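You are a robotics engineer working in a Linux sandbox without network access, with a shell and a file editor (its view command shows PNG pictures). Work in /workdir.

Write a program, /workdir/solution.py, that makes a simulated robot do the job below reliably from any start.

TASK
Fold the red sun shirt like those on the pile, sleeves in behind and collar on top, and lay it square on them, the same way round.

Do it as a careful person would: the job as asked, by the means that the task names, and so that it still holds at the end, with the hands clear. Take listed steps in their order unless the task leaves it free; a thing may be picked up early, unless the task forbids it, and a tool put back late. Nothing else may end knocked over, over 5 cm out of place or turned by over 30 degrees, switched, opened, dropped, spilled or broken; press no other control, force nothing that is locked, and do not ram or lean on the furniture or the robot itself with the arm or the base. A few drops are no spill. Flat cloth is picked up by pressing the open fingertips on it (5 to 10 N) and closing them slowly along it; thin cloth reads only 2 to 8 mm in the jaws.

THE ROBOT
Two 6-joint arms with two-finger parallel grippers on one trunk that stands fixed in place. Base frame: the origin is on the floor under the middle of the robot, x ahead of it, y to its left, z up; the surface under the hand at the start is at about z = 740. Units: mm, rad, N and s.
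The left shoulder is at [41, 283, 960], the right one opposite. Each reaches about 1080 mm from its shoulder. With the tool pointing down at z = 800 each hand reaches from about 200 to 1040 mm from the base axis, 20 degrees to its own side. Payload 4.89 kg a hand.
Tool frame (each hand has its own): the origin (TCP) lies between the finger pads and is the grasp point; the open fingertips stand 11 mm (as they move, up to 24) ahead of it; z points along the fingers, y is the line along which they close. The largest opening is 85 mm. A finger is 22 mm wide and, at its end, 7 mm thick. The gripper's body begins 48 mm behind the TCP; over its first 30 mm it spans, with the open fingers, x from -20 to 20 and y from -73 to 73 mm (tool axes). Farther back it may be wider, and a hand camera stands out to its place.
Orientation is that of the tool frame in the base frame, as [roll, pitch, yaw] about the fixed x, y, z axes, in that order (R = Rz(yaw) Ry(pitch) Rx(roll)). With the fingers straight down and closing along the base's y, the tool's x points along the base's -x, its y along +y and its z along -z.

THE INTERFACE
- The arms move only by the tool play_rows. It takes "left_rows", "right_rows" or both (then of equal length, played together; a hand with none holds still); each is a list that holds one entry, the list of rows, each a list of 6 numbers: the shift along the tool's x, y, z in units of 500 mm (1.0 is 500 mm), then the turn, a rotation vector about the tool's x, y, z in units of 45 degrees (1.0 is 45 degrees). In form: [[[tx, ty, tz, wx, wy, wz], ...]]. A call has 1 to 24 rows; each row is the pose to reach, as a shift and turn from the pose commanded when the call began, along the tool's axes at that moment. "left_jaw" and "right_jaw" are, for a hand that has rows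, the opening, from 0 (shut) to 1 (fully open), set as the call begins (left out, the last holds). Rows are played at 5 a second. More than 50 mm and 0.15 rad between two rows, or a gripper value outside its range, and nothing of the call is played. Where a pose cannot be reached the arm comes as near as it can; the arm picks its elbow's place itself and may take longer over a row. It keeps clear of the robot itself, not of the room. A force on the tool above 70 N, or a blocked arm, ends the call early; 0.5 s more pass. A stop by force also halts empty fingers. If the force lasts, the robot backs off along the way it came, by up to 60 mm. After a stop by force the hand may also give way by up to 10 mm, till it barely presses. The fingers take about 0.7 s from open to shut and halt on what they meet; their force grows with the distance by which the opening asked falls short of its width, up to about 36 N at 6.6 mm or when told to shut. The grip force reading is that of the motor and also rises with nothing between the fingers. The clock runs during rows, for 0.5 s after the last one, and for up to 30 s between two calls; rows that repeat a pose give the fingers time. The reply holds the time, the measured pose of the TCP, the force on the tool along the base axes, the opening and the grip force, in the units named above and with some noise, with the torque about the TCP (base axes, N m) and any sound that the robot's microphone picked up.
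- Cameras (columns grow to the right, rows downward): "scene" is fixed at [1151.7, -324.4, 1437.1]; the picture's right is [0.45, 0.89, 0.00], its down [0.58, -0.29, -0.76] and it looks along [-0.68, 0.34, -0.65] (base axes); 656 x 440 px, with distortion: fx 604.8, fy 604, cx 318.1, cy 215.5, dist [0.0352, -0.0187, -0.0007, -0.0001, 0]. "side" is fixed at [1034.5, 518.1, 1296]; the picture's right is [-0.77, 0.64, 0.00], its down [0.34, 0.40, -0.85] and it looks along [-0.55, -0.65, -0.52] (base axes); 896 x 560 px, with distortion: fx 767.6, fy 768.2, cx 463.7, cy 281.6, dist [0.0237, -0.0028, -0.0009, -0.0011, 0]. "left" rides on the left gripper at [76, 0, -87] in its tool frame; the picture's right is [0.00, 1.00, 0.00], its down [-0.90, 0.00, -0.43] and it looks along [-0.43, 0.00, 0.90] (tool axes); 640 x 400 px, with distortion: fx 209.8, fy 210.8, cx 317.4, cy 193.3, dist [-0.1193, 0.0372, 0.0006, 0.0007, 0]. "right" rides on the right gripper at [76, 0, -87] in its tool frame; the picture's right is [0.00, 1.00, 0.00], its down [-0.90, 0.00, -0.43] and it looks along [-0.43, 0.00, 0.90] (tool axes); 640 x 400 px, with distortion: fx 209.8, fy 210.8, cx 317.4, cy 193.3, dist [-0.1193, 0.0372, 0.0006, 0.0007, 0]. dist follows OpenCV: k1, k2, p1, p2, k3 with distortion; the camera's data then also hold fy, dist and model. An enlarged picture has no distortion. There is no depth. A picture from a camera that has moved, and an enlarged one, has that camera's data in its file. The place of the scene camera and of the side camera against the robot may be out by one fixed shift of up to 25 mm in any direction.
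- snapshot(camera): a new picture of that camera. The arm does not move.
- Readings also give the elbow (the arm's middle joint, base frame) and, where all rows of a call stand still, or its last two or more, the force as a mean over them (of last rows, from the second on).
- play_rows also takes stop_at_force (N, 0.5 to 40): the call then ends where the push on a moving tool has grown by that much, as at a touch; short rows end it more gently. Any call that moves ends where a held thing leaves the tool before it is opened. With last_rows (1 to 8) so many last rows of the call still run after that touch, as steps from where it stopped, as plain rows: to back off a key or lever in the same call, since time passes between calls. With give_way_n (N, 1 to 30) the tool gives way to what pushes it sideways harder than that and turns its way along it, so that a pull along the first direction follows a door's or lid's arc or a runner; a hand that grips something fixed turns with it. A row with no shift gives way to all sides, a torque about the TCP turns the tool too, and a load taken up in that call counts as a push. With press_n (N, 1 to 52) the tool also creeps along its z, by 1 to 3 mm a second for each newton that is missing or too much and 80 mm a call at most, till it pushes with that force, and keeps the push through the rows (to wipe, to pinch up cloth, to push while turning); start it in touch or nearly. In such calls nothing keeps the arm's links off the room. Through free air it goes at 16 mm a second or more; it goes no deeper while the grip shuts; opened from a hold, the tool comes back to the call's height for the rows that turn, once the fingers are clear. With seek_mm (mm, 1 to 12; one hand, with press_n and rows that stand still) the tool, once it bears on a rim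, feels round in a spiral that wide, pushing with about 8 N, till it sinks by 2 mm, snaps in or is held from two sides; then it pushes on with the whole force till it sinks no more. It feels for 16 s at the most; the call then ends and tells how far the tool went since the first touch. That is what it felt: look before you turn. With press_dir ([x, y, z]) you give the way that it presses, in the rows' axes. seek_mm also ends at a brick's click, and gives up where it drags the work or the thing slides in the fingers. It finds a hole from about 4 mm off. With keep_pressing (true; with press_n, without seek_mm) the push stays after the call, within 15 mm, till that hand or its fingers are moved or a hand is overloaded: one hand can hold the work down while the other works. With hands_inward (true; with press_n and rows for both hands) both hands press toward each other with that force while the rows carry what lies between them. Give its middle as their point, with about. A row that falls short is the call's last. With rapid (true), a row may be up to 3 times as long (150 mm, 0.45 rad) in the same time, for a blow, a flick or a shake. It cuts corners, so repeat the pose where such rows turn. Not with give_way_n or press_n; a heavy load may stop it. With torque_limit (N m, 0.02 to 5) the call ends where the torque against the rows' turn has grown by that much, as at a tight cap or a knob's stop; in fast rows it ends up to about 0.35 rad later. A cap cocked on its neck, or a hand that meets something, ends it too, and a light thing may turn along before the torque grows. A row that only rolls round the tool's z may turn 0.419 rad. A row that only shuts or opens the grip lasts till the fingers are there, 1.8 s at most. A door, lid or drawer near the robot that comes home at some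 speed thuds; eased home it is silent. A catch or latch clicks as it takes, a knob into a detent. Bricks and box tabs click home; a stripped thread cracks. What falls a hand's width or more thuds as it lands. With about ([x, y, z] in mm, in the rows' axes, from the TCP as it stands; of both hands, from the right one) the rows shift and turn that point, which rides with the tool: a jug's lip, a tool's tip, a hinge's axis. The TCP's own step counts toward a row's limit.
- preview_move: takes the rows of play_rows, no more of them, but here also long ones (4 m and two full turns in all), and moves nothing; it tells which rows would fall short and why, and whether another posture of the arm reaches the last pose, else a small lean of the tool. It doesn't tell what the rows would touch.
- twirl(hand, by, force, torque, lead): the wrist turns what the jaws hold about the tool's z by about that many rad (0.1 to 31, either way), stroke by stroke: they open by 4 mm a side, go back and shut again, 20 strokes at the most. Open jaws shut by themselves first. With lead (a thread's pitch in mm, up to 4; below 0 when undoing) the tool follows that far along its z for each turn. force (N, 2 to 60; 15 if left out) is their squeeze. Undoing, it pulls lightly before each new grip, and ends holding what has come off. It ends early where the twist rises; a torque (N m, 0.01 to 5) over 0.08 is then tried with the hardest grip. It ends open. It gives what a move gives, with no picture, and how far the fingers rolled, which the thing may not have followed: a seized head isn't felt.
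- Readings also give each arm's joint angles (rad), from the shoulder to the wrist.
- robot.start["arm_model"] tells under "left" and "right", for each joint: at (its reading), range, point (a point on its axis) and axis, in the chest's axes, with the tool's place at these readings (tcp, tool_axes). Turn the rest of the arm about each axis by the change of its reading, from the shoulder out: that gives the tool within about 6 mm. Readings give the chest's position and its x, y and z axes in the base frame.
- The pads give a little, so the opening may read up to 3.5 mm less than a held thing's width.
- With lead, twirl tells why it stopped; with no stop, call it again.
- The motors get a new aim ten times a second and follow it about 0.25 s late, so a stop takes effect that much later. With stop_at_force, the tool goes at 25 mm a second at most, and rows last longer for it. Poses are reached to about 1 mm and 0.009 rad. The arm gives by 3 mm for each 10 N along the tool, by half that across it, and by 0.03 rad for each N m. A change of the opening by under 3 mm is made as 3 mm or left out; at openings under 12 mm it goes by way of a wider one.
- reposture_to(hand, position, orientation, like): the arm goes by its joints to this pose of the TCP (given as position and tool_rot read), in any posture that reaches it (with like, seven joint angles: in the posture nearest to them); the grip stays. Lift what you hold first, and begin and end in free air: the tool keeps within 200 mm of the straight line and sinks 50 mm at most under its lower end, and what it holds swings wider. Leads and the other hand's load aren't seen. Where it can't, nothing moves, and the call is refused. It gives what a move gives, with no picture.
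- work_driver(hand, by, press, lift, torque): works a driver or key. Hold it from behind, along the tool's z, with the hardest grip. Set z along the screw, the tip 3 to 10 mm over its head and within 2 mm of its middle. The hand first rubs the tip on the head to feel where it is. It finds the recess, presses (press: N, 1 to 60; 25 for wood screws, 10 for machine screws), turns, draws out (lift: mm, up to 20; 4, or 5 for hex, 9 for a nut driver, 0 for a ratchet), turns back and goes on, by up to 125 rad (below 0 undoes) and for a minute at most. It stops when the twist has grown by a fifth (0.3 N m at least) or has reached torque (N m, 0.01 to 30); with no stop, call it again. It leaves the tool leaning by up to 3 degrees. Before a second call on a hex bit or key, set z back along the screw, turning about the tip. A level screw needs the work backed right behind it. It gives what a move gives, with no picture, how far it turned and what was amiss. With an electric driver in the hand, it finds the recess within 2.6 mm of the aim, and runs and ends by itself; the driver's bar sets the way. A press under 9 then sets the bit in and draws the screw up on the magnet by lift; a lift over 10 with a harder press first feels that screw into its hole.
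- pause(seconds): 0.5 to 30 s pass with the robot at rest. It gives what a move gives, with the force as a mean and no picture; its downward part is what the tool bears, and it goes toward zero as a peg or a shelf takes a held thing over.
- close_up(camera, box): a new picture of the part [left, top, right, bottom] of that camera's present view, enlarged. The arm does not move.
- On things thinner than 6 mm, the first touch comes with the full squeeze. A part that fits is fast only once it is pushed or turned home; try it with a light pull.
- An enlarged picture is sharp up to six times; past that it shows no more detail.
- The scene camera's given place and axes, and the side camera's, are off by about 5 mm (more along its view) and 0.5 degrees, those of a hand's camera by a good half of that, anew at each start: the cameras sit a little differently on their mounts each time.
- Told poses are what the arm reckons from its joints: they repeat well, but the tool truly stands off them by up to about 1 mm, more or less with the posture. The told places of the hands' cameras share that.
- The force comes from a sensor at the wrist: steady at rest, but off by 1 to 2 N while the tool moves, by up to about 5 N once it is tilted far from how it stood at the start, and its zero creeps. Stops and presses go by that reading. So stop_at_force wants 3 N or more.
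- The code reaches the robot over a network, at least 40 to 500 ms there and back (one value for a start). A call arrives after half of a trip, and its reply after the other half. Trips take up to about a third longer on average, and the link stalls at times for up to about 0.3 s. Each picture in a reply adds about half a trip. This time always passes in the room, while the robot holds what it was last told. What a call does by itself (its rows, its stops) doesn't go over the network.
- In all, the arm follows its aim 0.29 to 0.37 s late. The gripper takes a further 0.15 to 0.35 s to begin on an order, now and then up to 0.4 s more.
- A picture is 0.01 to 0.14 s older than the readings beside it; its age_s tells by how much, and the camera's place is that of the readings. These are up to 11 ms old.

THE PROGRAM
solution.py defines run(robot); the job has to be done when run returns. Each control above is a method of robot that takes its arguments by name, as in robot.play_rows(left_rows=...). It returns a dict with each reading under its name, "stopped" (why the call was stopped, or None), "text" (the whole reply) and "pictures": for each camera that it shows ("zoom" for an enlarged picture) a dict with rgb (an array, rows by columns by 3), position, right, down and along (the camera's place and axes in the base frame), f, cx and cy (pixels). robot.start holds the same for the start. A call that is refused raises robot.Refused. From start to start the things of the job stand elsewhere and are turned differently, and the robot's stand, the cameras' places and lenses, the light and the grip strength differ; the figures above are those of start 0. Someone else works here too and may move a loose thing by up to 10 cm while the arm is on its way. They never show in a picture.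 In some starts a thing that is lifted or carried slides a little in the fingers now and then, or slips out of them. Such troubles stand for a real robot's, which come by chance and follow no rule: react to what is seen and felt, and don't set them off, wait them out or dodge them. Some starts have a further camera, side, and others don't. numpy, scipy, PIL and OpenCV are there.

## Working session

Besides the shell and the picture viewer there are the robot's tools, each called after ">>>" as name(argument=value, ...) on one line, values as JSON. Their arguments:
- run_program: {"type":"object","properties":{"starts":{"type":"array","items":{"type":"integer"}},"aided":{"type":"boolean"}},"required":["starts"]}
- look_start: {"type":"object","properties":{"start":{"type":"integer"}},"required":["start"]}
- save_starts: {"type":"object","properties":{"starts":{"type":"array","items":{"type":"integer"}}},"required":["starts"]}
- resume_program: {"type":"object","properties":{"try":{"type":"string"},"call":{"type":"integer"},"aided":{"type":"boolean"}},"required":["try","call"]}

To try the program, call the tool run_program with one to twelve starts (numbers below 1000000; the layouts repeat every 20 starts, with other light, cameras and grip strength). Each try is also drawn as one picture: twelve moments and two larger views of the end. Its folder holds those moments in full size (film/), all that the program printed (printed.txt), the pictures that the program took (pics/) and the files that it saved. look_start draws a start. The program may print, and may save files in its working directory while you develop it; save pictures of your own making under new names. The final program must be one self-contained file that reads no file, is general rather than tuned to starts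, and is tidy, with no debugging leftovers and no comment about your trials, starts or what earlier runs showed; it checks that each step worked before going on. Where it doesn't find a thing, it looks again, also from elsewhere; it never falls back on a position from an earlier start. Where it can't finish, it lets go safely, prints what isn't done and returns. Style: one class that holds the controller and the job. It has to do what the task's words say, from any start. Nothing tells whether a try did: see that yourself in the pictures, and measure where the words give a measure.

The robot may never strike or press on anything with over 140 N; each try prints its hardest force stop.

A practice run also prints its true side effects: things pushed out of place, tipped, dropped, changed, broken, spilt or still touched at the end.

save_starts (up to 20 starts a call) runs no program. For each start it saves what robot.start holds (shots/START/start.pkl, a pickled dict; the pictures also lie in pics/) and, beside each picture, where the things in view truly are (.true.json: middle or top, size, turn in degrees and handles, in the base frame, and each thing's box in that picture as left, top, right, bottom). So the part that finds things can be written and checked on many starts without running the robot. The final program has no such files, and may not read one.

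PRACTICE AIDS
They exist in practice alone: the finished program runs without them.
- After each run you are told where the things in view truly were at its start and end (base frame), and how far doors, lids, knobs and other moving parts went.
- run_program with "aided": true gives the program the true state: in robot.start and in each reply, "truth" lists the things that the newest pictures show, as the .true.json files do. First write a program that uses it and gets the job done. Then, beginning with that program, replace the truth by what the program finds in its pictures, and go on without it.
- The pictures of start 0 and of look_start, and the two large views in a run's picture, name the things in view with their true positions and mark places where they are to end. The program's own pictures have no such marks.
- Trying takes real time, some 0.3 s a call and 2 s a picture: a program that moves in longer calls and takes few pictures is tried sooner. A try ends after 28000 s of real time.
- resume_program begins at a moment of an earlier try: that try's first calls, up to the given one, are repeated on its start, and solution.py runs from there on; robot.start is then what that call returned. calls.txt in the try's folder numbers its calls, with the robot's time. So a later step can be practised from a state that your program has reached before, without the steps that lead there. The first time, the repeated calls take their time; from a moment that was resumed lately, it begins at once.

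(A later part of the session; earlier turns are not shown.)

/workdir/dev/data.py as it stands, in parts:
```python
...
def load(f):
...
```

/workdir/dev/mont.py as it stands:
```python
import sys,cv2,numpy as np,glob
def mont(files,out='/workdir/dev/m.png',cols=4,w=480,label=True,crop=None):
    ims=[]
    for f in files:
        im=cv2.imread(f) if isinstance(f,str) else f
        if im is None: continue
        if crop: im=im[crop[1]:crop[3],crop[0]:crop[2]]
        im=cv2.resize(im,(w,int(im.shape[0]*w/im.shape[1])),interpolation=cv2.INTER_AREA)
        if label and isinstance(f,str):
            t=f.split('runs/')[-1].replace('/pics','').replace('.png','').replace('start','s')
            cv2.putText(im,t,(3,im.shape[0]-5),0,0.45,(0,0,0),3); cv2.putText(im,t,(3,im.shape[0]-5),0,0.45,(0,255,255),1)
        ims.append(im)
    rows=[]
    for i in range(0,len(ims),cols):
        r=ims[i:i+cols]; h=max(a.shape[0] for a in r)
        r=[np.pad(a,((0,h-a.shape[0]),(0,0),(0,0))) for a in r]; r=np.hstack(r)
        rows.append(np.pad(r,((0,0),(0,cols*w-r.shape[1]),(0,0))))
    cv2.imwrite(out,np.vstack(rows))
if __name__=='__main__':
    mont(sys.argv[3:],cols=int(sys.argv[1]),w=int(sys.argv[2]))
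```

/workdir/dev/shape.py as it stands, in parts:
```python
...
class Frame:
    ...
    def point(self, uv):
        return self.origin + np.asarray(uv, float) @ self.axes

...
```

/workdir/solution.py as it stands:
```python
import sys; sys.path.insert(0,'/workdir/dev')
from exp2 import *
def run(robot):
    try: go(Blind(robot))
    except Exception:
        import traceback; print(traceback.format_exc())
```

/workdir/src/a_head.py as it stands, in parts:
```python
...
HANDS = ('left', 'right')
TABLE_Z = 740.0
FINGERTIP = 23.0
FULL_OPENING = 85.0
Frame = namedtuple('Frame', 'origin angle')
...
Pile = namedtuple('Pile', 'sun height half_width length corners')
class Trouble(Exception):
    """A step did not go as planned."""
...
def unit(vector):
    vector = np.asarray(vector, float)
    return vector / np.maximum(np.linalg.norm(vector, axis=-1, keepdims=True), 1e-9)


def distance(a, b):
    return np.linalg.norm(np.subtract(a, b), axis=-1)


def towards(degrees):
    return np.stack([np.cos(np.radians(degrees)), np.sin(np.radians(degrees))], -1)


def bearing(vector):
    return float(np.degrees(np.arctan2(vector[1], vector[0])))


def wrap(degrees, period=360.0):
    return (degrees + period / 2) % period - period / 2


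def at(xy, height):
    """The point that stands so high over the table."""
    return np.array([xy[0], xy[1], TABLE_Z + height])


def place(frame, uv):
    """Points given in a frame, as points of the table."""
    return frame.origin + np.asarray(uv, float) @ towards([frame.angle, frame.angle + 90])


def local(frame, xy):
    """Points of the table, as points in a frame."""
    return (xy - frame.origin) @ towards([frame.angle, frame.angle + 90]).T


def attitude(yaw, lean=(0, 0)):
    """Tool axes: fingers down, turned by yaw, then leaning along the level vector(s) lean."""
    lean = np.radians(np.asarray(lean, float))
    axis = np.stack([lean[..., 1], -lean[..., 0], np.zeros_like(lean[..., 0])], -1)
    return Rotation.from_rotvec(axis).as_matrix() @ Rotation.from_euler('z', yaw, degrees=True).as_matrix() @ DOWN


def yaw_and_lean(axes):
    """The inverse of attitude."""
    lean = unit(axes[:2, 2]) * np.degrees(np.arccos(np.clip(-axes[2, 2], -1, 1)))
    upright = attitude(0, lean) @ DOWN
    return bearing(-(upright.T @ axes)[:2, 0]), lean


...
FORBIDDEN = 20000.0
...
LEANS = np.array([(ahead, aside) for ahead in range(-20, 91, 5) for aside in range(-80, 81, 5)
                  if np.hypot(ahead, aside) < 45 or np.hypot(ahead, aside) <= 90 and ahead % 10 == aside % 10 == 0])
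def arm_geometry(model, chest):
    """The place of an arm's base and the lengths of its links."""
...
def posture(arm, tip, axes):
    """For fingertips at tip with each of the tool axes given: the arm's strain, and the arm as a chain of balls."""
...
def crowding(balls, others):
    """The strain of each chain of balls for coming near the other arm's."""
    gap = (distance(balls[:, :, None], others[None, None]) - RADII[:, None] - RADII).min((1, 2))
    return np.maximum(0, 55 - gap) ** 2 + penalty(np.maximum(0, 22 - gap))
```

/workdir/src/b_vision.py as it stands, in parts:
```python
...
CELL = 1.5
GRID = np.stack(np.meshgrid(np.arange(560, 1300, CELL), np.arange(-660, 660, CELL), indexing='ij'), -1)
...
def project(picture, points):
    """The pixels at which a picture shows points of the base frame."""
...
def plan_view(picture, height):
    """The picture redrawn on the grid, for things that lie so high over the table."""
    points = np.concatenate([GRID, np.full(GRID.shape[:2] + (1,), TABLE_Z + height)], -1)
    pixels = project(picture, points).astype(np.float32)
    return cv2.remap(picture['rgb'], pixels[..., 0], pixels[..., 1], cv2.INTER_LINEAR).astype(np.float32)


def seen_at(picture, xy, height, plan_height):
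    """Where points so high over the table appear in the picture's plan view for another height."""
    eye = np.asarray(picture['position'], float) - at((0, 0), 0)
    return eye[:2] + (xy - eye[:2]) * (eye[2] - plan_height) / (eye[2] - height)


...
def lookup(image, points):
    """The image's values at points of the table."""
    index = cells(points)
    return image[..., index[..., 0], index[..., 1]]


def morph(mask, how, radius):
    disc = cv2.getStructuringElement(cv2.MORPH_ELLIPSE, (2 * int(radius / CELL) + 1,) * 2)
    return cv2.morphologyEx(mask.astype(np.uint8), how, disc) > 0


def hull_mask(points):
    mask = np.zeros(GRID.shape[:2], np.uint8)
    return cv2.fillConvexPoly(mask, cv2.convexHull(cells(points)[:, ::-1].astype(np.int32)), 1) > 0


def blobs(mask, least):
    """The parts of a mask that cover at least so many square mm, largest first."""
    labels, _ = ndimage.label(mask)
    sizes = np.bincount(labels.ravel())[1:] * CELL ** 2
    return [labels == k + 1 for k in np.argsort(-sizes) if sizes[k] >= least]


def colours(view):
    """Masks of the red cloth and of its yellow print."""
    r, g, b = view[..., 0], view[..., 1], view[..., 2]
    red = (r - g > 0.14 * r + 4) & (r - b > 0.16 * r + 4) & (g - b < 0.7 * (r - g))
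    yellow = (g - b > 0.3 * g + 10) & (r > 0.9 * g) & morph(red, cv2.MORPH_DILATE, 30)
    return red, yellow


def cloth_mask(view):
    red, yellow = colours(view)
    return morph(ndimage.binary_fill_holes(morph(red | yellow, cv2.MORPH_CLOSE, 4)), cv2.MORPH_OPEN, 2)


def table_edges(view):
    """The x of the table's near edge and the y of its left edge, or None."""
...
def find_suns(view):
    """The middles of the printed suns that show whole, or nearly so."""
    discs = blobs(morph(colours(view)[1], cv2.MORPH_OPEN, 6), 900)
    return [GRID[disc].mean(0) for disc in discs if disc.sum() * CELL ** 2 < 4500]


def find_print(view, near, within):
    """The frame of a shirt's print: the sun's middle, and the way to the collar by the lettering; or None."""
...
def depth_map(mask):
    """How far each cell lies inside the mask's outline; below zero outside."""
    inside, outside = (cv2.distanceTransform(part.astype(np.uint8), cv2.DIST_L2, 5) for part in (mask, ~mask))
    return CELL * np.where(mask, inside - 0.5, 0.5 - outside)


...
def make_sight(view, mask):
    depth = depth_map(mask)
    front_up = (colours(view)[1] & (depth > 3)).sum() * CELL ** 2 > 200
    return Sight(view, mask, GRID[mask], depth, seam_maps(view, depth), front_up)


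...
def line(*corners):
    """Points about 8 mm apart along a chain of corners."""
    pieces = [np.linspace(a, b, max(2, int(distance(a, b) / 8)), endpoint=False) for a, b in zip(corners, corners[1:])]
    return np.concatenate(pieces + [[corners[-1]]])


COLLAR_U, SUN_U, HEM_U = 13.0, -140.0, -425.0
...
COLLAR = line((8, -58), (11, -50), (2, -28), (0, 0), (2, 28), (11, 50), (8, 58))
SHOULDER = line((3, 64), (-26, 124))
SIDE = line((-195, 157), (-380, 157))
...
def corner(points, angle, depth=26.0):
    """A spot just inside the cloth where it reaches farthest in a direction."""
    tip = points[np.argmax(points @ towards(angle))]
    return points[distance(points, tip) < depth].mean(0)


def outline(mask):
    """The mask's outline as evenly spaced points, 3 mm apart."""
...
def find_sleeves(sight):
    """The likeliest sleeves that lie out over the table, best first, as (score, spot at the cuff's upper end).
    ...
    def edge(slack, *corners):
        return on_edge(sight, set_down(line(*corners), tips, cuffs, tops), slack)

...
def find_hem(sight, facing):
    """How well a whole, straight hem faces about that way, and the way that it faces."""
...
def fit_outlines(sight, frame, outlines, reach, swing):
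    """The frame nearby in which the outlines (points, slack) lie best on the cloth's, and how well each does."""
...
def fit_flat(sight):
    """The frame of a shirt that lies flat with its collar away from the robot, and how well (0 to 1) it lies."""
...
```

```bash
cd /workdir/src && cat > c_job.py <<'EOF'
# ----- the job -----

HOME = {'left': (at((800, 200), 430), attitude(0, (8, 0))), 'right': (at((760, -330), 250), attitude(0))}
ASIDE = {'left': (at((700, 420), 360), attitude(0)), 'right': HOME['right']}
LOOKOUTS = (HOME['left'], (at((760, 40), 430), attitude(0, (8, 0))), (at((760, 400), 430), attitude(0)))
HEM_FACES = {'pair': 0, 'turn': -90, 'hem': 180}
ROUNDS = 36
REACH = 1035.0
HANGING = 455.0
FIRM_PINCH = 1.2


class Job:
    """The controller of the two arms, and the job that they do."""

    def __init__(self, robot):
        self.robot = robot
        self.reply = robot.start
        chest = np.array(robot.start['chest position'], float)
        self.arms = {hand: arm_geometry(robot.start['arm_model'][hand], chest) for hand in HANDS}
        self.pose = {hand: self.measured(hand) for hand in HANDS}
        self.chance = np.random.default_rng(0)
        self.near_edge = self.left_edge = self.pile = self.sight = None
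        self.laid = None        # how the shirt was last laid down
        self.held = []          # where the fingers then let go of it
        self.sleeves = []       # those of these places that are taken for sleeves
        self.on_pile = False

    # ----- planning and making moves -----

    def ask(self, control, **arguments):
        try:
            self.reply = getattr(self.robot, control)(**arguments)
        except self.robot.Refused as refusal:
            raise Trouble('the robot refused a call (%s)' % refusal)
        return self.reply

    def measured(self, hand):
        """A hand's pose as read: the point between its fingertips, and its axes."""
        axes = Rotation.from_euler('xyz', self.reply[hand + '_tool_rot']).as_matrix()
        return np.array(self.reply[hand + '_position'], float) + FINGERTIP * axes[:, 2], axes

    def spot(self, hand):
        return self.pose[hand][0][:2]

    def height(self, hand):
        return self.pose[hand][0][2] - TABLE_Z

    def yaw(self, hand):
        return yaw_and_lean(self.pose[hand][1])[0]

    def heading(self, hand, point):
        return bearing(point[:2] - self.arms[hand]['base'][:2])

    def settle(self, options):
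        """Picks one of each hand's (tip, tool axes, costs) so that both arms reach and keep apart."""
        strain, balls, alone = {}, {}, {}
        for hand, (tip, axes, costs) in options.items():
            strain[hand], balls[hand] = posture(self.arms[hand], tip, axes)
            alone[hand] = np.argmin(strain[hand] + costs)
        found = []
        for order in (HANDS, HANDS[::-1]):
            pick = dict(alone)
            for hand, other in (order, order[::-1]) * 2:
                crowd = crowding(balls[hand], balls[other][pick[other]])
                pick[hand] = np.argmin(strain[hand] + options[hand][2] + crowd)
                if crowd[pick[hand]] == 0 and pick == alone:
                    break
            worst = crowd[pick[hand]] + sum(strain[h][pick[h]] for h in HANDS)
            found.append((worst + sum(options[h][2][pick[h]] for h in HANDS), worst, pick))
            if pick == alone:
                break
        _, worst, pick = min(found, key=lambda choice: choice[0])
        return {h: (options[h][0], options[h][1][pick[h]]) for h in HANDS}, worst

    @staticmethod
    def fixed(pose):
        return pose[0], pose[1][None], np.zeros(1)

    def leaning(self, hand, tip, yaw, wanted):
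        """The ways a hand may lean at a point of a path; upright and near the lean wanted are preferred."""
        heading = self.heading(hand, tip)
        leans = LEANS @ towards([heading, heading + 90])
        return tip, attitude(yaw, leans), 0.15 * ((leans ** 2).sum(1) + ((leans - wanted) ** 2).sum(1))

    def route(self, stops, start=None):
        """Poses along straight lines through the stops, and the worst strain on the way.

        A stop gives for a hand (tip, yaw), which leaves its lean free, or (tip, tool axes)."""
        poses, worst = [dict(start or self.pose)], 0.0
        for stop in stops:
            begin = poses[-1]
            yaws = {hand: yaw_and_lean(begin[hand][1])[0] for hand in stop}
            swings = {hand: wrap((yaw_and_lean(turn)[0] if np.ndim(turn) else turn) - yaws[hand])
                      for hand, (_, turn) in stop.items()}
            pieces = int(np.ceil(max(max(distance(stop[h][0], begin[h][0]) / 90, abs(swings[h]) / 30, 1)
                                     for h in stop)))
            for k in range(1, pieces + 1):
                options = {hand: self.fixed(poses[-1][hand]) for hand in HANDS}
                for hand, (tip, turn) in stop.items():
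                    here = begin[hand][0] + (tip - begin[hand][0]) * k / pieces
                    lean = yaw_and_lean(poses[-1][hand][1])[1]
                    if np.ndim(turn) and k == pieces:
                        options[hand] = self.fixed((tip, turn))
                        continue
                    if np.ndim(turn):
                        lean = lean + (yaw_and_lean(turn)[1] - lean) * min(1, 2 / (pieces - k + 1))
                    options[hand] = self.leaning(hand, here, yaws[hand] + swings[hand] * k / pieces, lean)
                pose, strain = self.settle(options)
                poses.append(pose)
                worst = max(worst, strain)
        return poses, worst

    def play(self, rows, jaws=None, **how):
        """Plays rows of poses for the hands that they name; tells whether the hands got there."""
        for hand in rows[0]:
            tip, axes = self.pose[hand]
            tcp = tip - FINGERTIP * axes[:, 2]
            how[hand + '_rows'] = [[[*(axes.T @ (to - FINGERTIP * turn[:, 2] - tcp) / 500).tolist(),
                                     *(Rotation.from_matrix(axes.T @ turn).as_rotvec() / (np.pi / 4)).tolist()]
                                    for to, turn in (row[hand] for row in rows)]]
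            if jaws and hand in jaws:
                how[hand + '_jaw'] = jaws[hand] / FULL_OPENING
        arrived = not self.ask('play_rows', **how)['stopped']
        for hand, (tip, axes) in rows[-1].items():
            real_tip, real_axes = self.measured(hand)
            turned = Rotation.from_matrix(axes.T @ real_axes).magnitude() > 0.02
            self.pose[hand] = real_tip if distance(real_tip, tip) > 1.5 else tip, real_axes if turned else axes
            arrived = arrived and distance(real_tip, tip) < 15
        return arrived

    def follow(self, poses, hands, step=45.0, jaws=None):
        """Moves the hands from where they are through the poses after the first."""
        rows, last = [], self.pose
        for pose in poses[1:]:
            turns = {h: Rotation.from_matrix(last[h][1].T @ pose[h][1]).as_rotvec() for h in hands}
            count = int(np.ceil(max(max(distance(pose[h][0], last[h][0]) / step, np.linalg.norm(turns[h]) / 0.14, 0.01)
                                    for h in hands)))
            rows += [{h: (last[h][0] + (pose[h][0] - last[h][0]) * share,
                          last[h][1] @ Rotation.from_rotvec(turns[h] * share).as_matrix()) for h in hands}
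                     for share in np.arange(1, count + 1) / count]
            last = pose
        for first in range(0, len(rows), 24):
            if not self.play(rows[first:first + 24], None if first else jaws):
                raise Trouble('a move ended early (%s)' % (self.reply['stopped'] or 'it fell short'))

    def travel(self, *ways, step=45.0, jaws=None, anyhow=False):
        """Goes the first of the ways, each a list of stops, that is within reach; if anyhow, else the easiest."""
        routes = []
        for stops in ways:
            routes.append(self.route(stops))
            if routes[-1][1] < FORBIDDEN:
                break
        poses, strain = min(routes, key=lambda route: route[1])
        if strain >= FORBIDDEN and not anyhow:
            raise Trouble('a path is out of reach')
        self.follow(poses, [hand for hand in HANDS if any(hand in stop for stop in ways[0])], step, jaws)

    def move_empty(self, goal, jaws=None):
        """Takes empty hands through free air, together or one after the other."""
        self.travel([goal], *([{hand: goal[hand]}, goal] for hand in goal), jaws=jaws, anyhow=True)

    def stay(self, hands, jaws, **how):
        self.play([{hand: self.pose[hand] for hand in hands}] * 2, jaws, **how)

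    # ----- holding cloth -----

    def holds(self, hand):
        return 0.5 < self.reply[hand + '_width'] < 18

    def usable(self, hand):
        """The points of the shirt at which a hand may pinch it."""
        points = self.sight.points
        gap = -lookup(depth_map(hull_mask(self.pile.corners)), points)
        return points[(distance(points, self.arms[hand]['base'][:2]) < REACH) & (gap > 40)
                      & (points[:, 0] > self.near_edge + 6) & (points[:, 1] < self.left_edge - 6)]

    def nearest_usable(self, hand, spot, within=45.0):
        points = self.usable(hand)
        if not len(points) or distance(points, spot).min() > within:
            return None
        nearest = points[np.argmin(distance(points, spot))]
        return points[distance(points, nearest) < 12].mean(0)

    def grips(self, spots, closing, leeway, turn=0.0):
        """Poses for pinching at {hand: spot}, closing in about that direction, for a hand that is then to turn."""
        options = {hand: self.fixed(ASIDE[hand]) for hand in HANDS}
        for hand, spot in spots.items():
            heading = self.heading(hand, spot)
            ways = [(heading + wrap(closing + 90 + off - heading, 180) + flip, off, tilt)
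                    for off in np.linspace(-leeway, leeway, 2 * int(leeway // 10) + 1)
                    for flip in (0, 180) for tilt in range(-20, 50, 5)]
            axes = np.array([attitude(yaw, tilt * towards(yaw)) for yaw, _, tilt in ways])
            costs = np.array([0.5 * tilt ** 2 + 0.3 * off ** 2 + 0.1 * wrap(yaw + turn - heading) ** 2
                              for yaw, off, tilt in ways])
            options[hand] = at(spot, 4), axes, costs + posture(self.arms[hand], at(spot, 70), axes)[0]
        return self.settle(options)

    def pinch(self, grips, hands, opening=26.0, top=12.0, floor=0.0):
        """Pinches up cloth that lies between the heights floor and top; a thin pinch is tried again farther in."""
        self.move_empty({h: (at(grips[h][0], top + 70), grips[h][1]) if h in hands else grips[h] for h in HANDS},
                        jaws={hand: opening for hand in hands})
        self.travel([{h: (at(grips[h][0], top + 14), grips[h][1]) for h in hands}], anyhow=True)
        for hand in hands:
            spot, axes = grips[hand][0][:2], grips[hand][1]
            around = self.sight.points[distance(self.sight.points, spot) < 50]
            inward = unit(around.mean(0) - spot) if len(around) else np.zeros(2)
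            for attempt in range(3):
                if attempt:
                    spot = spot + 6 * inward
                    self.stay([hand], {hand: opening})
                    self.travel([{hand: (at(spot, top + 14), axes)}], anyhow=True)
                heights = np.linspace(top + 14, floor - 4, 4 + int((top - floor) // 50))[1:]
                self.play([{hand: (at(spot, height), axes)} for height in heights], stop_at_force=4)
                self.stay([hand], {hand: 0}, press_n=6, press_dir=(-axes[2]).tolist())
                if self.reply[hand + '_width'] > FIRM_PINCH:
                    break
            if not self.holds(hand):
                raise Trouble('the fingers caught no cloth')

    def carry(self, hands, *ways, step=45.0):
        self.travel(*ways, step=step)
        if not all(self.holds(hand) for hand in hands):
            raise Trouble('the cloth slipped from the fingers')

    def release(self, hands, opening=36.0):
        self.held = [self.spot(hand) for hand in hands]
        self.stay(hands, {hand: opening for hand in hands})
        height = max(self.height(hand) for hand in hands) + 70
        self.travel([{hand: (at(self.spot(hand), height), self.yaw(hand)) for hand in hands}], anyhow=True)

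    def let_go(self):
        """Lays down whatever the hands hold, and lifts them clear."""
        self.pose = {hand: self.measured(hand) for hand in HANDS}
        aloft = [hand for hand in HANDS if self.holds(hand) and self.height(hand) > 130]
        if len(aloft) == 2:
            shift = np.array([850, self.pile_left() + 300]) - (self.spot('left') + self.spot('right')) / 2
            self.travel([{h: (at(self.spot(h) + shift, height), self.yaw(h)) for h in HANDS}
                         for height in (self.height('left'), 30)], anyhow=True)
            self.release(HANDS)
        elif aloft:
            self.move_empty({hand: ASIDE[hand] for hand in HANDS if hand not in aloft})
            self.lay_strip(aloft[0])
        elif low := [hand for hand in HANDS if self.height(hand) <= 130]:
            self.release(low)

    # ----- looking -----

    def snapshot(self, camera):
        return self.ask('snapshot', camera=camera)['pictures'][camera]

    def pile_left(self):
        return self.pile.corners[:, 1].max()

    def view_stack(self, near):
        """Looks down on the sun near a point: the print's frame, its height and the cloth around it; or None."""
        pictures, suns = [], []
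        for side in (-55, 55):
            self.move_empty({'right': (at(near + [45, side], 270), 0)}, jaws={'right': FULL_OPENING})
            pictures.append(self.snapshot('right'))
            seen = [sun for sun in find_suns(plan_view(pictures[-1], 50)) if distance(sun, near) < 110]
            if not seen:
                return None
            suns.append(min(seen, key=lambda sun: distance(sun, near)))
        height = min(np.arange(-10, 150, 0.5),
                     key=lambda h: distance(*(seen_at(p, sun, 50, h) for p, sun in zip(pictures, suns))))
        views = [plan_view(picture, height) for picture in pictures]
        frame = find_print((views[0] + views[1]) / 2, near, 130)
        parts = blobs(cloth_mask(views[0]) & cloth_mask(views[1]), 10000)
        parts = [part for part in parts if frame and lookup(part, frame.origin)]
        return (frame, height, parts[0]) if parts else None

    def measure_pile(self, near):
        """The pile whose sun lies near a point, or None if no neatly folded shirt is there."""
        stack = self.view_stack(near)
        if stack is None:
            return None
        sun, height, mask = stack
        u, v = local(sun, GRID[mask]).T
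        fold = u[np.abs(v) < 40].min()
        half_width = min(np.abs(v[(np.abs(u) < 30) & (side * v > 0)]).max() for side in (1, -1))
        corners = place(sun, [(along, side * half_width) for along in (fold, COLLAR_U - SUN_U) for side in (1, -1)])
        if height < 10 or not 70 < half_width < 125 or not -125 < fold < -45 or mask[hull_mask(corners)].mean() < 0.9:
            return None
        return Pile(sun, height, half_width, COLLAR_U - SUN_U - fold, corners)

    def survey(self):
        """Finds the table's edges and the pile."""
        for lookout in LOOKOUTS:
            self.move_empty({'left': lookout, 'right': HOME['right']})
            picture = self.snapshot('left')
            self.near_edge, self.left_edge = table_edges(plan_view(picture, 0)) or (self.near_edge, self.left_edge)
            if self.pile is None:
                for sun in find_suns(plan_view(self.snapshot('right'), 40)) + find_suns(plan_view(picture, 40)):
                    if sun[1] < lookout[0][1] - 200:
                        self.pile = self.pile or self.measure_pile(sun)
            if self.pile and self.near_edge:
                return
        raise Trouble('the pile or the table was not found')

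    def track_pile(self, picture):
        """Measures the pile again if the picture shows that it was moved."""
        suns = find_suns(plan_view(picture, self.pile.height))
        sun = min(suns, key=lambda middle: distance(middle, self.pile.sun.origin), default=None)
        if sun is not None and 15 < distance(sun, self.pile.sun.origin) < 140:
            moved = self.measure_pile(sun)
            if moved and abs(moved.height - self.pile.height) < 8:
                self.pile = moved
            self.move_empty({'right': HOME['right']})

    def look(self, height=6.0):
        """Looks down on the shirt, whose outline lies about so high over the table."""
        for lookout in LOOKOUTS:
            self.move_empty({'left': lookout, 'right': HOME['right']}, jaws={hand: FULL_OPENING for hand in HANDS})
            picture = self.snapshot('left')
            self.track_pile(picture)
            outlines = [seen_at(picture, self.pile.corners, level, height) for level in (0, self.pile.height)]
            free = ~morph(hull_mask(np.concatenate(outlines)), cv2.MORPH_DILATE, 24)
            view = plan_view(picture, height)
            parts = blobs(cloth_mask(view) & free, 9000)
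            if not parts:
                continue
            pixels = project(picture, [at(point, height) for point in outline(parts[0])])
            size = picture['rgb'].shape[1::-1]
            box = [*np.clip(pixels.min(0) - 16, 0, size), *np.clip(pixels.max(0) + 16, 0, size)]
            zoom = plan_view(self.ask('close_up', camera='left', box=[int(b) for b in box])['pictures']['zoom'], height)
            sharp = morph(zoom.sum(2) > 0, cv2.MORPH_ERODE, 3)
            view[sharp] = zoom[sharp]
            self.sight = make_sight(view, (blobs(cloth_mask(view) & free, 9000) or parts)[0])
            return
        raise Trouble('the shirt is not in sight')

    # ----- spreading the shirt out -----

    def lay_strip(self, hand):
        """Lifts the shirt that one hand holds and draws it out over the table."""
        y = max(-50, self.pile_left() + 90)
        if hand == 'left':
            path = [((830, (self.spot(hand)[1] + 100) / 2), 400), ((830, y + 20), 560), ((830, y), 520),
                    ((830, y + 380), 110), ((830, min(y + 520, self.left_edge - 80)), 18)]
        else:
            path = [((820, self.spot(hand)[1]), 480), ((820, y + 20), 480), ((800, y + 230), 30)]
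        path.insert(0, (self.spot(hand), max(60, self.height(hand) + 20)))
        self.carry([hand], *([{hand: (at(xy, height), yaw if k else self.yaw(hand))} for k, (xy, height) in enumerate(path)]
                             for yaw in (self.yaw(hand), 0)))
        self.release([hand])
        self.laid = 'strip'

    def lay_by_one(self, target):
        """Picks the shirt up near a point and lays it out as a strip; tells whether a hand could reach."""
        for hand in HANDS:
            spot = self.nearest_usable(hand, target)
            if spot is not None:
                grips, strain = self.grips({hand: spot}, 90, 90)
                if strain < FORBIDDEN:
                    self.pinch(grips, [hand], top=30)
                    self.lay_strip(hand)
                    return True
        return False

    @staticmethod
    def pair(yaws, middle, height, angle, half, lean=None):
        """A stop for two hands that hold the shirt between them and face that way."""
        stop = {}
        for hand, side in zip(HANDS, (1, -1)):
            yaw = yaws[hand] + angle
            stop[hand] = (at(middle + side * half * towards(angle + 90), height),
                          yaw if lean is None else attitude(yaw, lean * towards(angle)))
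        return stop

    def hang(self, left, right):
        """Lifts the shirt by two points and pulls it taut: the hands' yaws and half their span, or None."""
        spots = {hand: self.nearest_usable(hand, target) for hand, target in zip(HANDS, (left, right))}
        if any(spot is None for spot in spots.values()):
            return None
        middle, half = (spots['left'] + spots['right']) / 2, distance(*spots.values()) / 2
        angle = wrap(bearing(spots['left'] - spots['right']) - 90)
        grips, strain = self.grips(spots, angle + 90, 90, -angle)
        yaws = {hand: yaw_and_lean(grips[hand][1])[0] - angle for hand in HANDS}
        aloft = np.array([self.near_edge + 160, max(95, self.pile_left() + 50 + half)])
        stops = [self.pair(yaws, middle + 25 * unit(aloft - middle), 80, angle, 0.97 * half),
                 self.pair(yaws, aloft + [15, -25], 300, 0.55 * angle, 0.95 * half),
                 self.pair(yaws, aloft, HANGING, -5, 0.95 * half)]
        if max(strain, self.route(stops, grips)[1]) >= FORBIDDEN:
            return None
        self.pinch(grips, HANDS, top=15)
        self.carry(HANDS, stops)
        spans = np.linspace(0.95 * half, max(275, half), 8)[1:]
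        self.play([{hand: (tip, self.pose[hand][1]) for hand, (tip, _) in self.pair(yaws, aloft, HANGING, -5, span).items()}
                   for span in spans], stop_at_force=3)
        if not all(self.holds(hand) for hand in HANDS):
            raise Trouble('the cloth slipped from the fingers')
        return yaws, distance(self.spot('left'), self.spot('right')) / 2 - 6

    def lay_toward_robot(self, yaws, half, margin):
        """Touches the hanging shirt down far off and draws it flat, till the hands are so far from the table's edge."""
        lane = max(70, self.pile_left() + max(240, half + 50))
        skew = (lane - 70) / 12 * (half < 180)
        end = np.array([self.near_edge + margin + 1.8 * skew, lane + 25 + 7 * skew])
        ways = []
        for far in range(1085, 940, -15):
            ways.append([self.pair(yaws, np.array([900, lane + 10]), HANGING - 5, -5 - skew, half),
                         self.pair(yaws, np.array([far, lane]), 440, -5 - skew, half),
                         self.pair(yaws, np.array([far, lane]), 395, -5 - skew, half),
                         self.pair(yaws, end + [107, -5 - 2 * skew], 70, -3 - skew, half, 45),
                         self.pair(yaws, end + [42, -skew], 25, -1 - skew, half, 40),
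                         self.pair(yaws, end, 14, -skew, half, 40)])
        self.carry(HANDS, *ways, step=48)
        self.release(HANDS)

    def lay_sideways(self, yaws, half):
        """Lays the hanging shirt across the table, so that the hands can swap their holds."""
        x, first, last = self.near_edge + 225, min(430, self.left_edge - 150), max(-30, self.pile_left() + 70)
        path = ((200, HANGING), (first, 445), (first - 10, 395), (last + 100, 70), (last, 15))
        self.carry(HANDS, [self.pair(yaws, np.array([x, y]), height, -90, half) for y, height in path], step=48)
        self.release(HANDS)

    def lay_by_two(self, spots):
        """Stretches the shirt between two points and lays it down; tells whether the hands could reach."""
        hold = self.hang(*sorted(spots, key=lambda spot: -spot[1]))
        if hold:
            self.lay_toward_robot(*hold, 43)
            self.laid = 'pair'
        return bool(hold)

    def lay_by_hem(self, facing):
        """Lays the shirt out by its hem with its back up, or sideways where the hands must swap first."""
        corners = [corner(self.sight.points, facing + off) for off in (45, -45)][::1 if self.sight.front_up else -1]
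        if abs(wrap(bearing(corners[0] - corners[1]) - 90)) < 115 and (hold := self.hang(*corners)):
            self.lay_toward_robot(*hold, 13)
            self.laid = 'hem'
        elif hold := self.hang(*corners[::-1]):
            self.lay_sideways(*hold)
            self.laid = 'turn'
        return bool(hold)

    def open_up(self, flatness):
        """Makes the move that brings the shirt nearest to lying flat, by what shows and how it was last laid."""
        laid, held, known = self.laid, self.held, self.sleeves
        self.laid, self.sleeves = None, []
        points, found = self.sight.points, find_sleeves(self.sight)
        if laid in HEM_FACES:
            score, facing = find_hem(self.sight, HEM_FACES[laid])
            if laid == 'hem' and flatness < 0.3 and self.chance.random() < 0.7:
                score = 0
            if score > (0.5 if laid == 'pair' else 0.15) and self.lay_by_hem(facing):
                return
        sleeves = [spot for score, spot in found if score > 0.22]
        sleeves += [spot for spot in known if all(distance(spot, other) > 150 for other in sleeves)]
        ends = None
        if len(sleeves) > 1:
            ends = sleeves[:2]
        elif laid == 'hem':
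            ends = [corner(points, 60), corner(points, -60)]
        elif laid == 'strip':
            ends = [held[0], corner(points, bearing(points.mean(0) - held[0]))]
            if sleeves and distance(sleeves[0], held[0]) > 200:
                ends[1] = sleeves[0]
        if ends is not None and distance(*ends) > 150 and self.lay_by_two(ends):
            if len(sleeves) == 1:
                self.sleeves = [self.held[int(sleeves[0][1] < np.mean(ends, 0)[1])]]
            return
        if sleeves and self.lay_by_one(sleeves[0]):
            self.sleeves = self.held
            return
        guesses = [spot for score, spot in found if score > 0.08]
        guesses += [corner(points, self.chance.uniform(-180, 180)) for _ in range(6)]
        if not any(self.lay_by_one(guess) for guess in guesses):
            raise Trouble('the shirt is out of reach')

    # ----- folding -----

    def fold_over(self, moves, closing, leeway, arc, landing):
        """Takes cloth through an arc for each (spot, target) of moves; tells whether the hands could reach."""
        plans = []
        for hands in (HANDS, HANDS[::-1]):
            paths = dict(zip(hands, moves))
            grips, strain = self.grips({hand: path[0] for hand, path in paths.items()}, closing, leeway)
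            stops = [{hand: (at(spot + (target - spot) * (1 - np.cos(turn)) / 2,
                                10 + (landing - 10) * turn / np.pi + arc * distance(spot, target) / 2 * np.sin(turn)),
                             yaw_and_lean(grips[hand][1])[0]) for hand, (spot, target) in paths.items()}
                     for turn in np.radians([25, 50, 75, 100, 125, 150, 177])]
            plans.append((max(strain, self.route(stops, grips)[1]), grips, stops, list(paths)))
        strain, grips, stops, hands = min(plans, key=lambda plan: plan[0])
        if strain >= FORBIDDEN:
            return False
        self.pinch(grips, hands, top=landing)
        self.carry(hands, stops, step=25)
        self.release(hands)
        return True

    def overhangs(self, frame, side):
        """The moves that fold in what lies out beyond a side of the packet: one above the waist, one below."""
        crease = self.pile.half_width - 7
        points = np.concatenate([self.usable(hand) for hand in HANDS])
        uv = local(frame, points) * [1, side]
        moves = []
        for part, angle in ((uv[:, 0] > -235, 70), (uv[:, 0] <= -235, 120)):
            out = uv[part & (uv[:, 1] > self.pile.half_width + 12)]
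            if len(out) * CELL ** 2 > 400:
                u, v = corner(out, angle)
                moves.append(place(frame, [(u, side * v), (u, side * (2 * crease - v))]))
        return moves

    def fold_sides(self, frame):
        """Folds each side in with its sleeve, then whatever still lies out; gives the shirt's frame."""
        outlines = {side: [(SHOULDER * [1, side], 8), (SIDE * [1, side], 14)] for side in (-1, 1)}
        for _ in range(6):
            todo = {side: self.overhangs(frame, side) for side in (-1, 1)}
            sides = [side for side in sorted(todo, key=lambda s: -len(outlines[s])) if todo[side]]
            if not sides:
                return frame
            side, moves = sides[0], todo[sides[0]]
            if not any(self.fold_over(some, frame.angle + 90, 10, 0.8, 13) for some in (moves, moves[:1])):
                raise Trouble('a side is out of reach')
            self.look(8)
            outlines[side] = [(line((-60, side * self.pile.half_width), (-380, side * self.pile.half_width)), 20)]
            frame, fits = fit_outlines(self.sight, frame, [(COLLAR, 7), *outlines[-1], *outlines[1]], 20, 6)
            if fits[0] < 0.4:
                raise Trouble('the collar no longer lies flat')
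        raise Trouble('the sides do not stay in')

    def fold_hem(self, frame):
        """Folds the hem up to the shoulders; gives the frame of the packet, at the middle of that fold."""
        uv = local(frame, self.usable('left'))
        moves = []
        for v in (62, -62):
            u = uv[np.abs(uv[:, 1] - v) < 8, 0].min(initial=0) + 12
            moves.append(place(frame, [(u, v), (2 * (COLLAR_U - self.pile.length) - u - 37, v)]))
        if not self.fold_over(moves, frame.angle, 30, 0.7, 25):
            raise Trouble('the hem is out of reach')
        self.look(14)
        angle = min(frame.angle + np.arange(-10, 10.1, 0.5),
                    key=lambda a: np.ptp(np.percentile(self.sight.points @ towards(a + 90), [3, 97])))
        frame = Frame(frame.origin, angle)
        u, v = local(frame, self.sight.points).T
        middle = np.percentile(v, [3, 97]).mean()
        fold = u[np.abs(v - middle) < 40].min()
        self.size = u.max() - fold, np.ptp(v), middle
        if abs(u.max() - fold - self.pile.length) > 30 or abs(np.ptp(v) - 2 * self.pile.half_width) > 40:
            raise Trouble('the packet is not the size of the pile')
        return Frame(place(frame, (fold, middle)), angle)

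    # ----- stacking -----

    def drape(self, fold):
        """Lays the hanging packet on the pile, from the collar back to the frame of its fold."""
        def stop(along, height, lean):
            return {'right': (at(place(fold, (along, 0)), self.pile.height + height),
                              attitude(fold.angle - 90, lean * towards(fold.angle)))}

        self.carry(['right'], [{'right': (at((900, -100), 300), 0)}, stop(230, 248, 30)], step=35)
        self.on_pile = True
        self.carry(['right'], [stop(260, 188, 35), stop(150, 98, 45), stop(60, 38, 55), stop(18, 14, 60)], step=22)
        self.stay(['right'], {'right': 36})
        self.travel([stop(-50, 38, 55), stop(-50, 130, 30)], step=22, anyhow=True)

    def stack(self, packet):
        """Lifts the packet by its fold, turns it over and lays it on the pile."""
        yaw = packet.angle + 90
        axes = attitude(yaw, 20 * towards(packet.angle))
        self.pinch({'left': ASIDE['left'], 'right': (at(place(packet, (14, 0)), 4), axes)}, ['right'], 42, 25)
        self.carry(['right'], [{'right': (at(place(packet, (along, 0)), height), turn)}
                               for along, height, turn in ((40, 90, axes), (100, 200, yaw), (80, 300, yaw))], step=30)
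        sun = self.pile.sun
        self.drape(Frame(place(sun, (COLLAR_U - SUN_U - self.pile.length, 0)), sun.angle))
        self.result = self.view_stack(sun.origin)

    def work(self):
        self.survey()
        for turn in range(ROUNDS):
            try:
                self.look()
                frame, flatness = fit_flat(self.sight)
                if self.sight.front_up or flatness < max(0.4, 0.62 - 0.01 * turn):
                    self.open_up(flatness)
                    continue
                self.laid = None
                self.stack(self.fold_hem(self.fold_sides(frame)))
                return
            except Trouble:
                self.let_go()
        raise Trouble('the shirt could not be folded')

    def run(self):
        try:
            self.work()
        except Trouble as trouble:
            print('Not done: the shirt does not lie folded on the pile, because %s.' % trouble)
        self.move_empty(ASIDE)


def run(robot):
    Job(robot).run()
EOF
cat > z_dev.py <<'EOF'


# ===== development wrapper =====
import sys, time, pickle, os, traceback
RESUME = None
STOP_AFTER = None


def _r(x):
    return np.round(np.asarray(x, float)).astype(int).tolist()


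class Dev(Job):
    n = 0
    calls = 0

    def ask(s, control, **a):
        s.calls += 1
        r = Job.ask(s, control, **a)
        if control == 'snapshot':
            s.wide = r['pictures'][a['camera']]
        if control == 'close_up':
            s.zoom = r['pictures']['zoom']
        for t in r.get('truth') or []:
            if 'own_corners' in t:
                s.truth = t
        return r

    def play(s, rows, jaws=None, **how):
        t = time.time(); ok = Job.play(s, rows, jaws, **dict(how)); r = s.reply
        print('    play', s.calls, len(rows), {k: v for k, v in how.items() if k != 'press_dir'} or '', 't', r['time'],
              *['%s %s yaw%.0f lean%.0f e%.0f w%s' % (h[0].upper(), _r(s.measured(h)[0] - [0, 0, 740]), s.yaw(h), np.hypot(*yaw_and_lean(s.pose[h][1])[1]),
                                              np.linalg.norm(s.measured(h)[0] - rows[-1][h][0]), r[h + '_width']) for h in rows[0]],
              (r['stopped'] or '')[:70] if 'stop_at_force' not in how else '', 'real %.0f' % (time.time() - t))
        for l in r['text'].split('\n'):
            if 'reach' in l or 'sound' in l or 'heard' in l:
                print('   !', l[:200])
        return ok

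    def picture(s, view, name, marks=()):
        im = np.ascontiguousarray(view[:400, :840][::-1, ::-1, ::-1].astype('u1'))
        px = lambda p: (int((600 - p[1]) / CELL), int((1160 - p[0]) / CELL))
        for p, c in marks:
            cv2.circle(im, px(p), 4, c, 1)
        s.n += 1
        cv2.imwrite('%02d_%s.png' % (s.n, name), im)

    def look(s, height=6.0):
        Job.look(s, height)
        g = s.sight; marks = []
        t = getattr(s, 'truth', None)
        if t:
            marks = list(zip([*t['own_corners'], t['neck']], [(0, 255, 0)] * 2 + [(255, 0, 0)] * 2 + [(255, 255, 255)]))
        name = str(s.laid) if height == 6 else 'fold'
        s.picture(g.view[:, 280:][:, :560].repeat(1, 0) if 0 else g.view, name, marks)
        state = {k: getattr(s, k) for k in ('near_edge', 'left_edge', 'laid', 'held', 'sleeves', 'on_pile')}
        state['pile'] = (tuple(s.pile.sun), *s.pile[1:])
        pickle.dump(dict(p=s.wide, z=s.zoom, height=height, state=state, truth=t, calls=s.calls), open('st%02d.pkl' % s.n, 'wb'))
        if height == 6:
            fr, flat = fit_flat(g)
            print('LOOK', s.n, 'call', s.calls, 't', s.reply['time'], s.laid, 'front' if g.front_up else 'back', 'flat %.2f' % flat, _r(fr.origin), round(fr.angle),
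                  'sleeves', [('%.2f' % a, _r(b)) for a, b in find_sleeves(g)], 'known', _r(s.sleeves),
                  'hem %.2f %.0f' % find_hem(g, HEM_FACES[s.laid]) if s.laid in HEM_FACES else '')
        else:
            print('LOOK', s.n, 'call', s.calls, 't', s.reply['time'], 'fold')
        if t:
            print('  truth', [_r(c[:2]) for c in t['own_corners']], _r(t['neck']), t['lies_open'])

    def view_stack(s, near):
        r = Job.view_stack(s, near)
        print('STACK', r and (_r(r[0].origin), round(r[0].angle, 1), r[1]))
        s.picture(plan_view(s.wide, r[1] if r else 60), 'stack')
        return r

    def let_go(s):
        print('TROUBLE', sys.exc_info()[1])
        Job.let_go(s)


def _traced(name):
    def call(s, *a, **k):
        show = lambda x: (round(float(x), 1) if np.ndim(x) == 0 else _r(x)) if isinstance(x, (np.ndarray, float, np.floating)) else \
            [show(y) for y in x] if isinstance(x, (list, tuple)) else '..' if isinstance(x, dict) else x
        print('  >', name, show(list(a)))
        r = getattr(Job, name)(s, *a, **k)
        if r is not None and r is not True:
            print('  <', name, show(r))
        return r
    return call


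for _name in 'measure_pile lay_by_one lay_by_two lay_by_hem hang fold_over fold_sides fold_hem stack'.split():
    setattr(Dev, _name, _traced(_name))


def run(robot):
    sys.stdout = open('log.txt', 'w', buffering=1)
    try:
        if RESUME:
            robot.start.setdefault('arm_model', pickle.load(open('/workdir/shots/0/start.pkl', 'rb'))['arm_model'])
        job = Dev(robot)
        if RESUME:
            state = pickle.load(open(RESUME, 'rb'))['state']
            state['pile'] = Pile(Frame(*state['pile'][0]), *state['pile'][1:])
            job.__dict__.update(state); job.survey = lambda: None
        job.run()
        print('END t', job.reply['time'], 'size', getattr(job, 'size', None), 'edges', job.near_edge, job.left_edge)
    except Exception:
        print(traceback.format_exc())
EOF
cat > ../build.sh <<'EOF'
cd /workdir/src
cat a_head.py b_vision.py c_job.py > core.py
if [ "$1" = dev ]; then cat core.py z_dev.py > ../solution.py; else cp core.py ../solution.py; fi
if [ -n "$2" ]; then sed -i "s#^RESUME = None#RESUME = '/workdir/runs/$2'#" ../solution.py; fi
python3 -m py_compile ../solution.py && wc -l ../solution.py
EOF
bash ../build.sh dev; python3 --version
cat > /workdir/dev/t8.py <<'EOF'
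import sys; sys.path.insert(0,'/workdir/src')
from core import *
import pickle,glob,json,time
for k in range(12):
    s=pickle.load(open(f'/workdir/runs/016_start{k}/st01.pkl','rb'))
    t=time.time(); print(k,table_edges(plan_view(s['p'],0)),[x.round() for x in find_suns(plan_view(s['p'],42))],round(time.time()-t,2))
for k in range(20):
    s=pickle.load(open(f'/workdir/shots/{k}/start.pkl','rb'))
    v=plan_view(s['pictures']['right'],42); suns=find_suns(v)
    T=[x for x in json.load(open(f'/workdir/shots/{k}/pics/000_right.true.json'))['things'] if 'folded' in x['name']]
    f=suns and find_print(v,suns[0],50)
    print(k,f and (f.origin.round(),round(f.angle,1)),T and (T[0]['yaw']+90,f and local(f,np.array(T[0]['centre'][:2])).round()))
EOF
python3 /workdir/dev/t8.py
```

```text
1107 ../solution.py
Python 3.13.15
0 (np.float64(629.0), np.float64(571.5)) [array([ 782., -356.])] 0.13
1 (np.float64(633.5), np.float64(246.75)) [array([ 777., -297.])] 0.11
2 (np.float64(630.5), np.float64(576.0)) [] 0.11
3 (np.float64(624.5), np.float64(570.0)) [] 0.11
4 (np.float64(inf), np.float64(162.0)) [array([ 775., -353.])] 0.11
5 (np.float64(632.0), np.float64(576.0)) [] 0.11
6 (np.float64(633.5), np.float64(573.0)) [] 0.11
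7 (np.float64(629.0), np.float64(573.0)) [array([ 783., -322.])] 0.11
8 (np.float64(629.0), np.float64(579.0)) [array([ 774., -266.])] 0.11
9 (np.float64(630.5), np.float64(580.5)) [array([ 795., -248.])] 0.11
10 (np.float64(627.5), np.float64(570.0)) [] 0.11
11 (np.float64(623.0), np.float64(579.0)) [array([ 789., -319.])] 0.11
0 (array([ 789., -361.]), 19.5) (18.0, array([43., -7.]))
1 (array([ 790., -304.]), -0.7) (-2.0, array([41., -0.]))
2 (array([ 832., -286.]), -30.8) []
3 (array([ 830., -266.]), 5.5) (6.0, array([41.,  1.]))
4 (array([ 771., -362.]), 19.3) (18.0, array([45., -9.]))
5 (array([ 810., -283.]), -11.5) (-12.0, array([47.,  4.]))
6 (array([ 814., -302.]), 7.7) (7.0, array([45., -3.]))
7 (array([ 785., -324.]), -11.5) (-12.0, array([38., -4.]))
8 (array([ 772., -272.]), 28.0) (27.0, array([41., -2.]))
9 (array([ 792., -262.]), 15.7) (15.0, array([50., -4.]))
10 (array([ 865., -265.]), -7.3) (-7.0, array([42., -0.]))
11 (array([ 804., -324.]), 26.8) (26.0, array([43., -6.]))
12 (array([ 815., -240.]), -24.2) (-25.0, array([46., -3.]))
13 (array([ 866., -244.]), 16.8) []
14 (array([ 760., -252.]), 13.1) (12.0, array([44., -4.]))
15 (array([ 826., -271.]), 4.2) (4.0, array([48., -1.]))
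16 (array([ 880., -291.]), -17.0) (-17.0, array([47.,  3.]))
17 (array([ 866., -251.]), -16.2) []
18 (array([ 794., -324.]), -17.6) (-18.0, array([47.,  3.]))
19 (array([ 850., -228.]), -31.7) (-32.0, array([47.,  6.]))
```

```bash
cd /workdir/dev; cat > t9.py <<'EOF'
import sys; sys.path.insert(0,'/workdir/src')
from core import *
import pickle
from mont import mont
ims=[]
for k in (1,4,2,3,5,10):
    s=pickle.load(open(f'/workdir/runs/016_start{k}/st01.pkl','rb'))
    v=plan_view(s['p'],42); r,y=colours(v)
    im=v.copy(); im[y]=(0,255,0)
    ims.append(np.ascontiguousarray(im[:400][::-1,::-1,::-1].astype('u1')))
mont(ims,cols=2,w=800)
EOF
python3 t9.py
```

```text
(no output)
```

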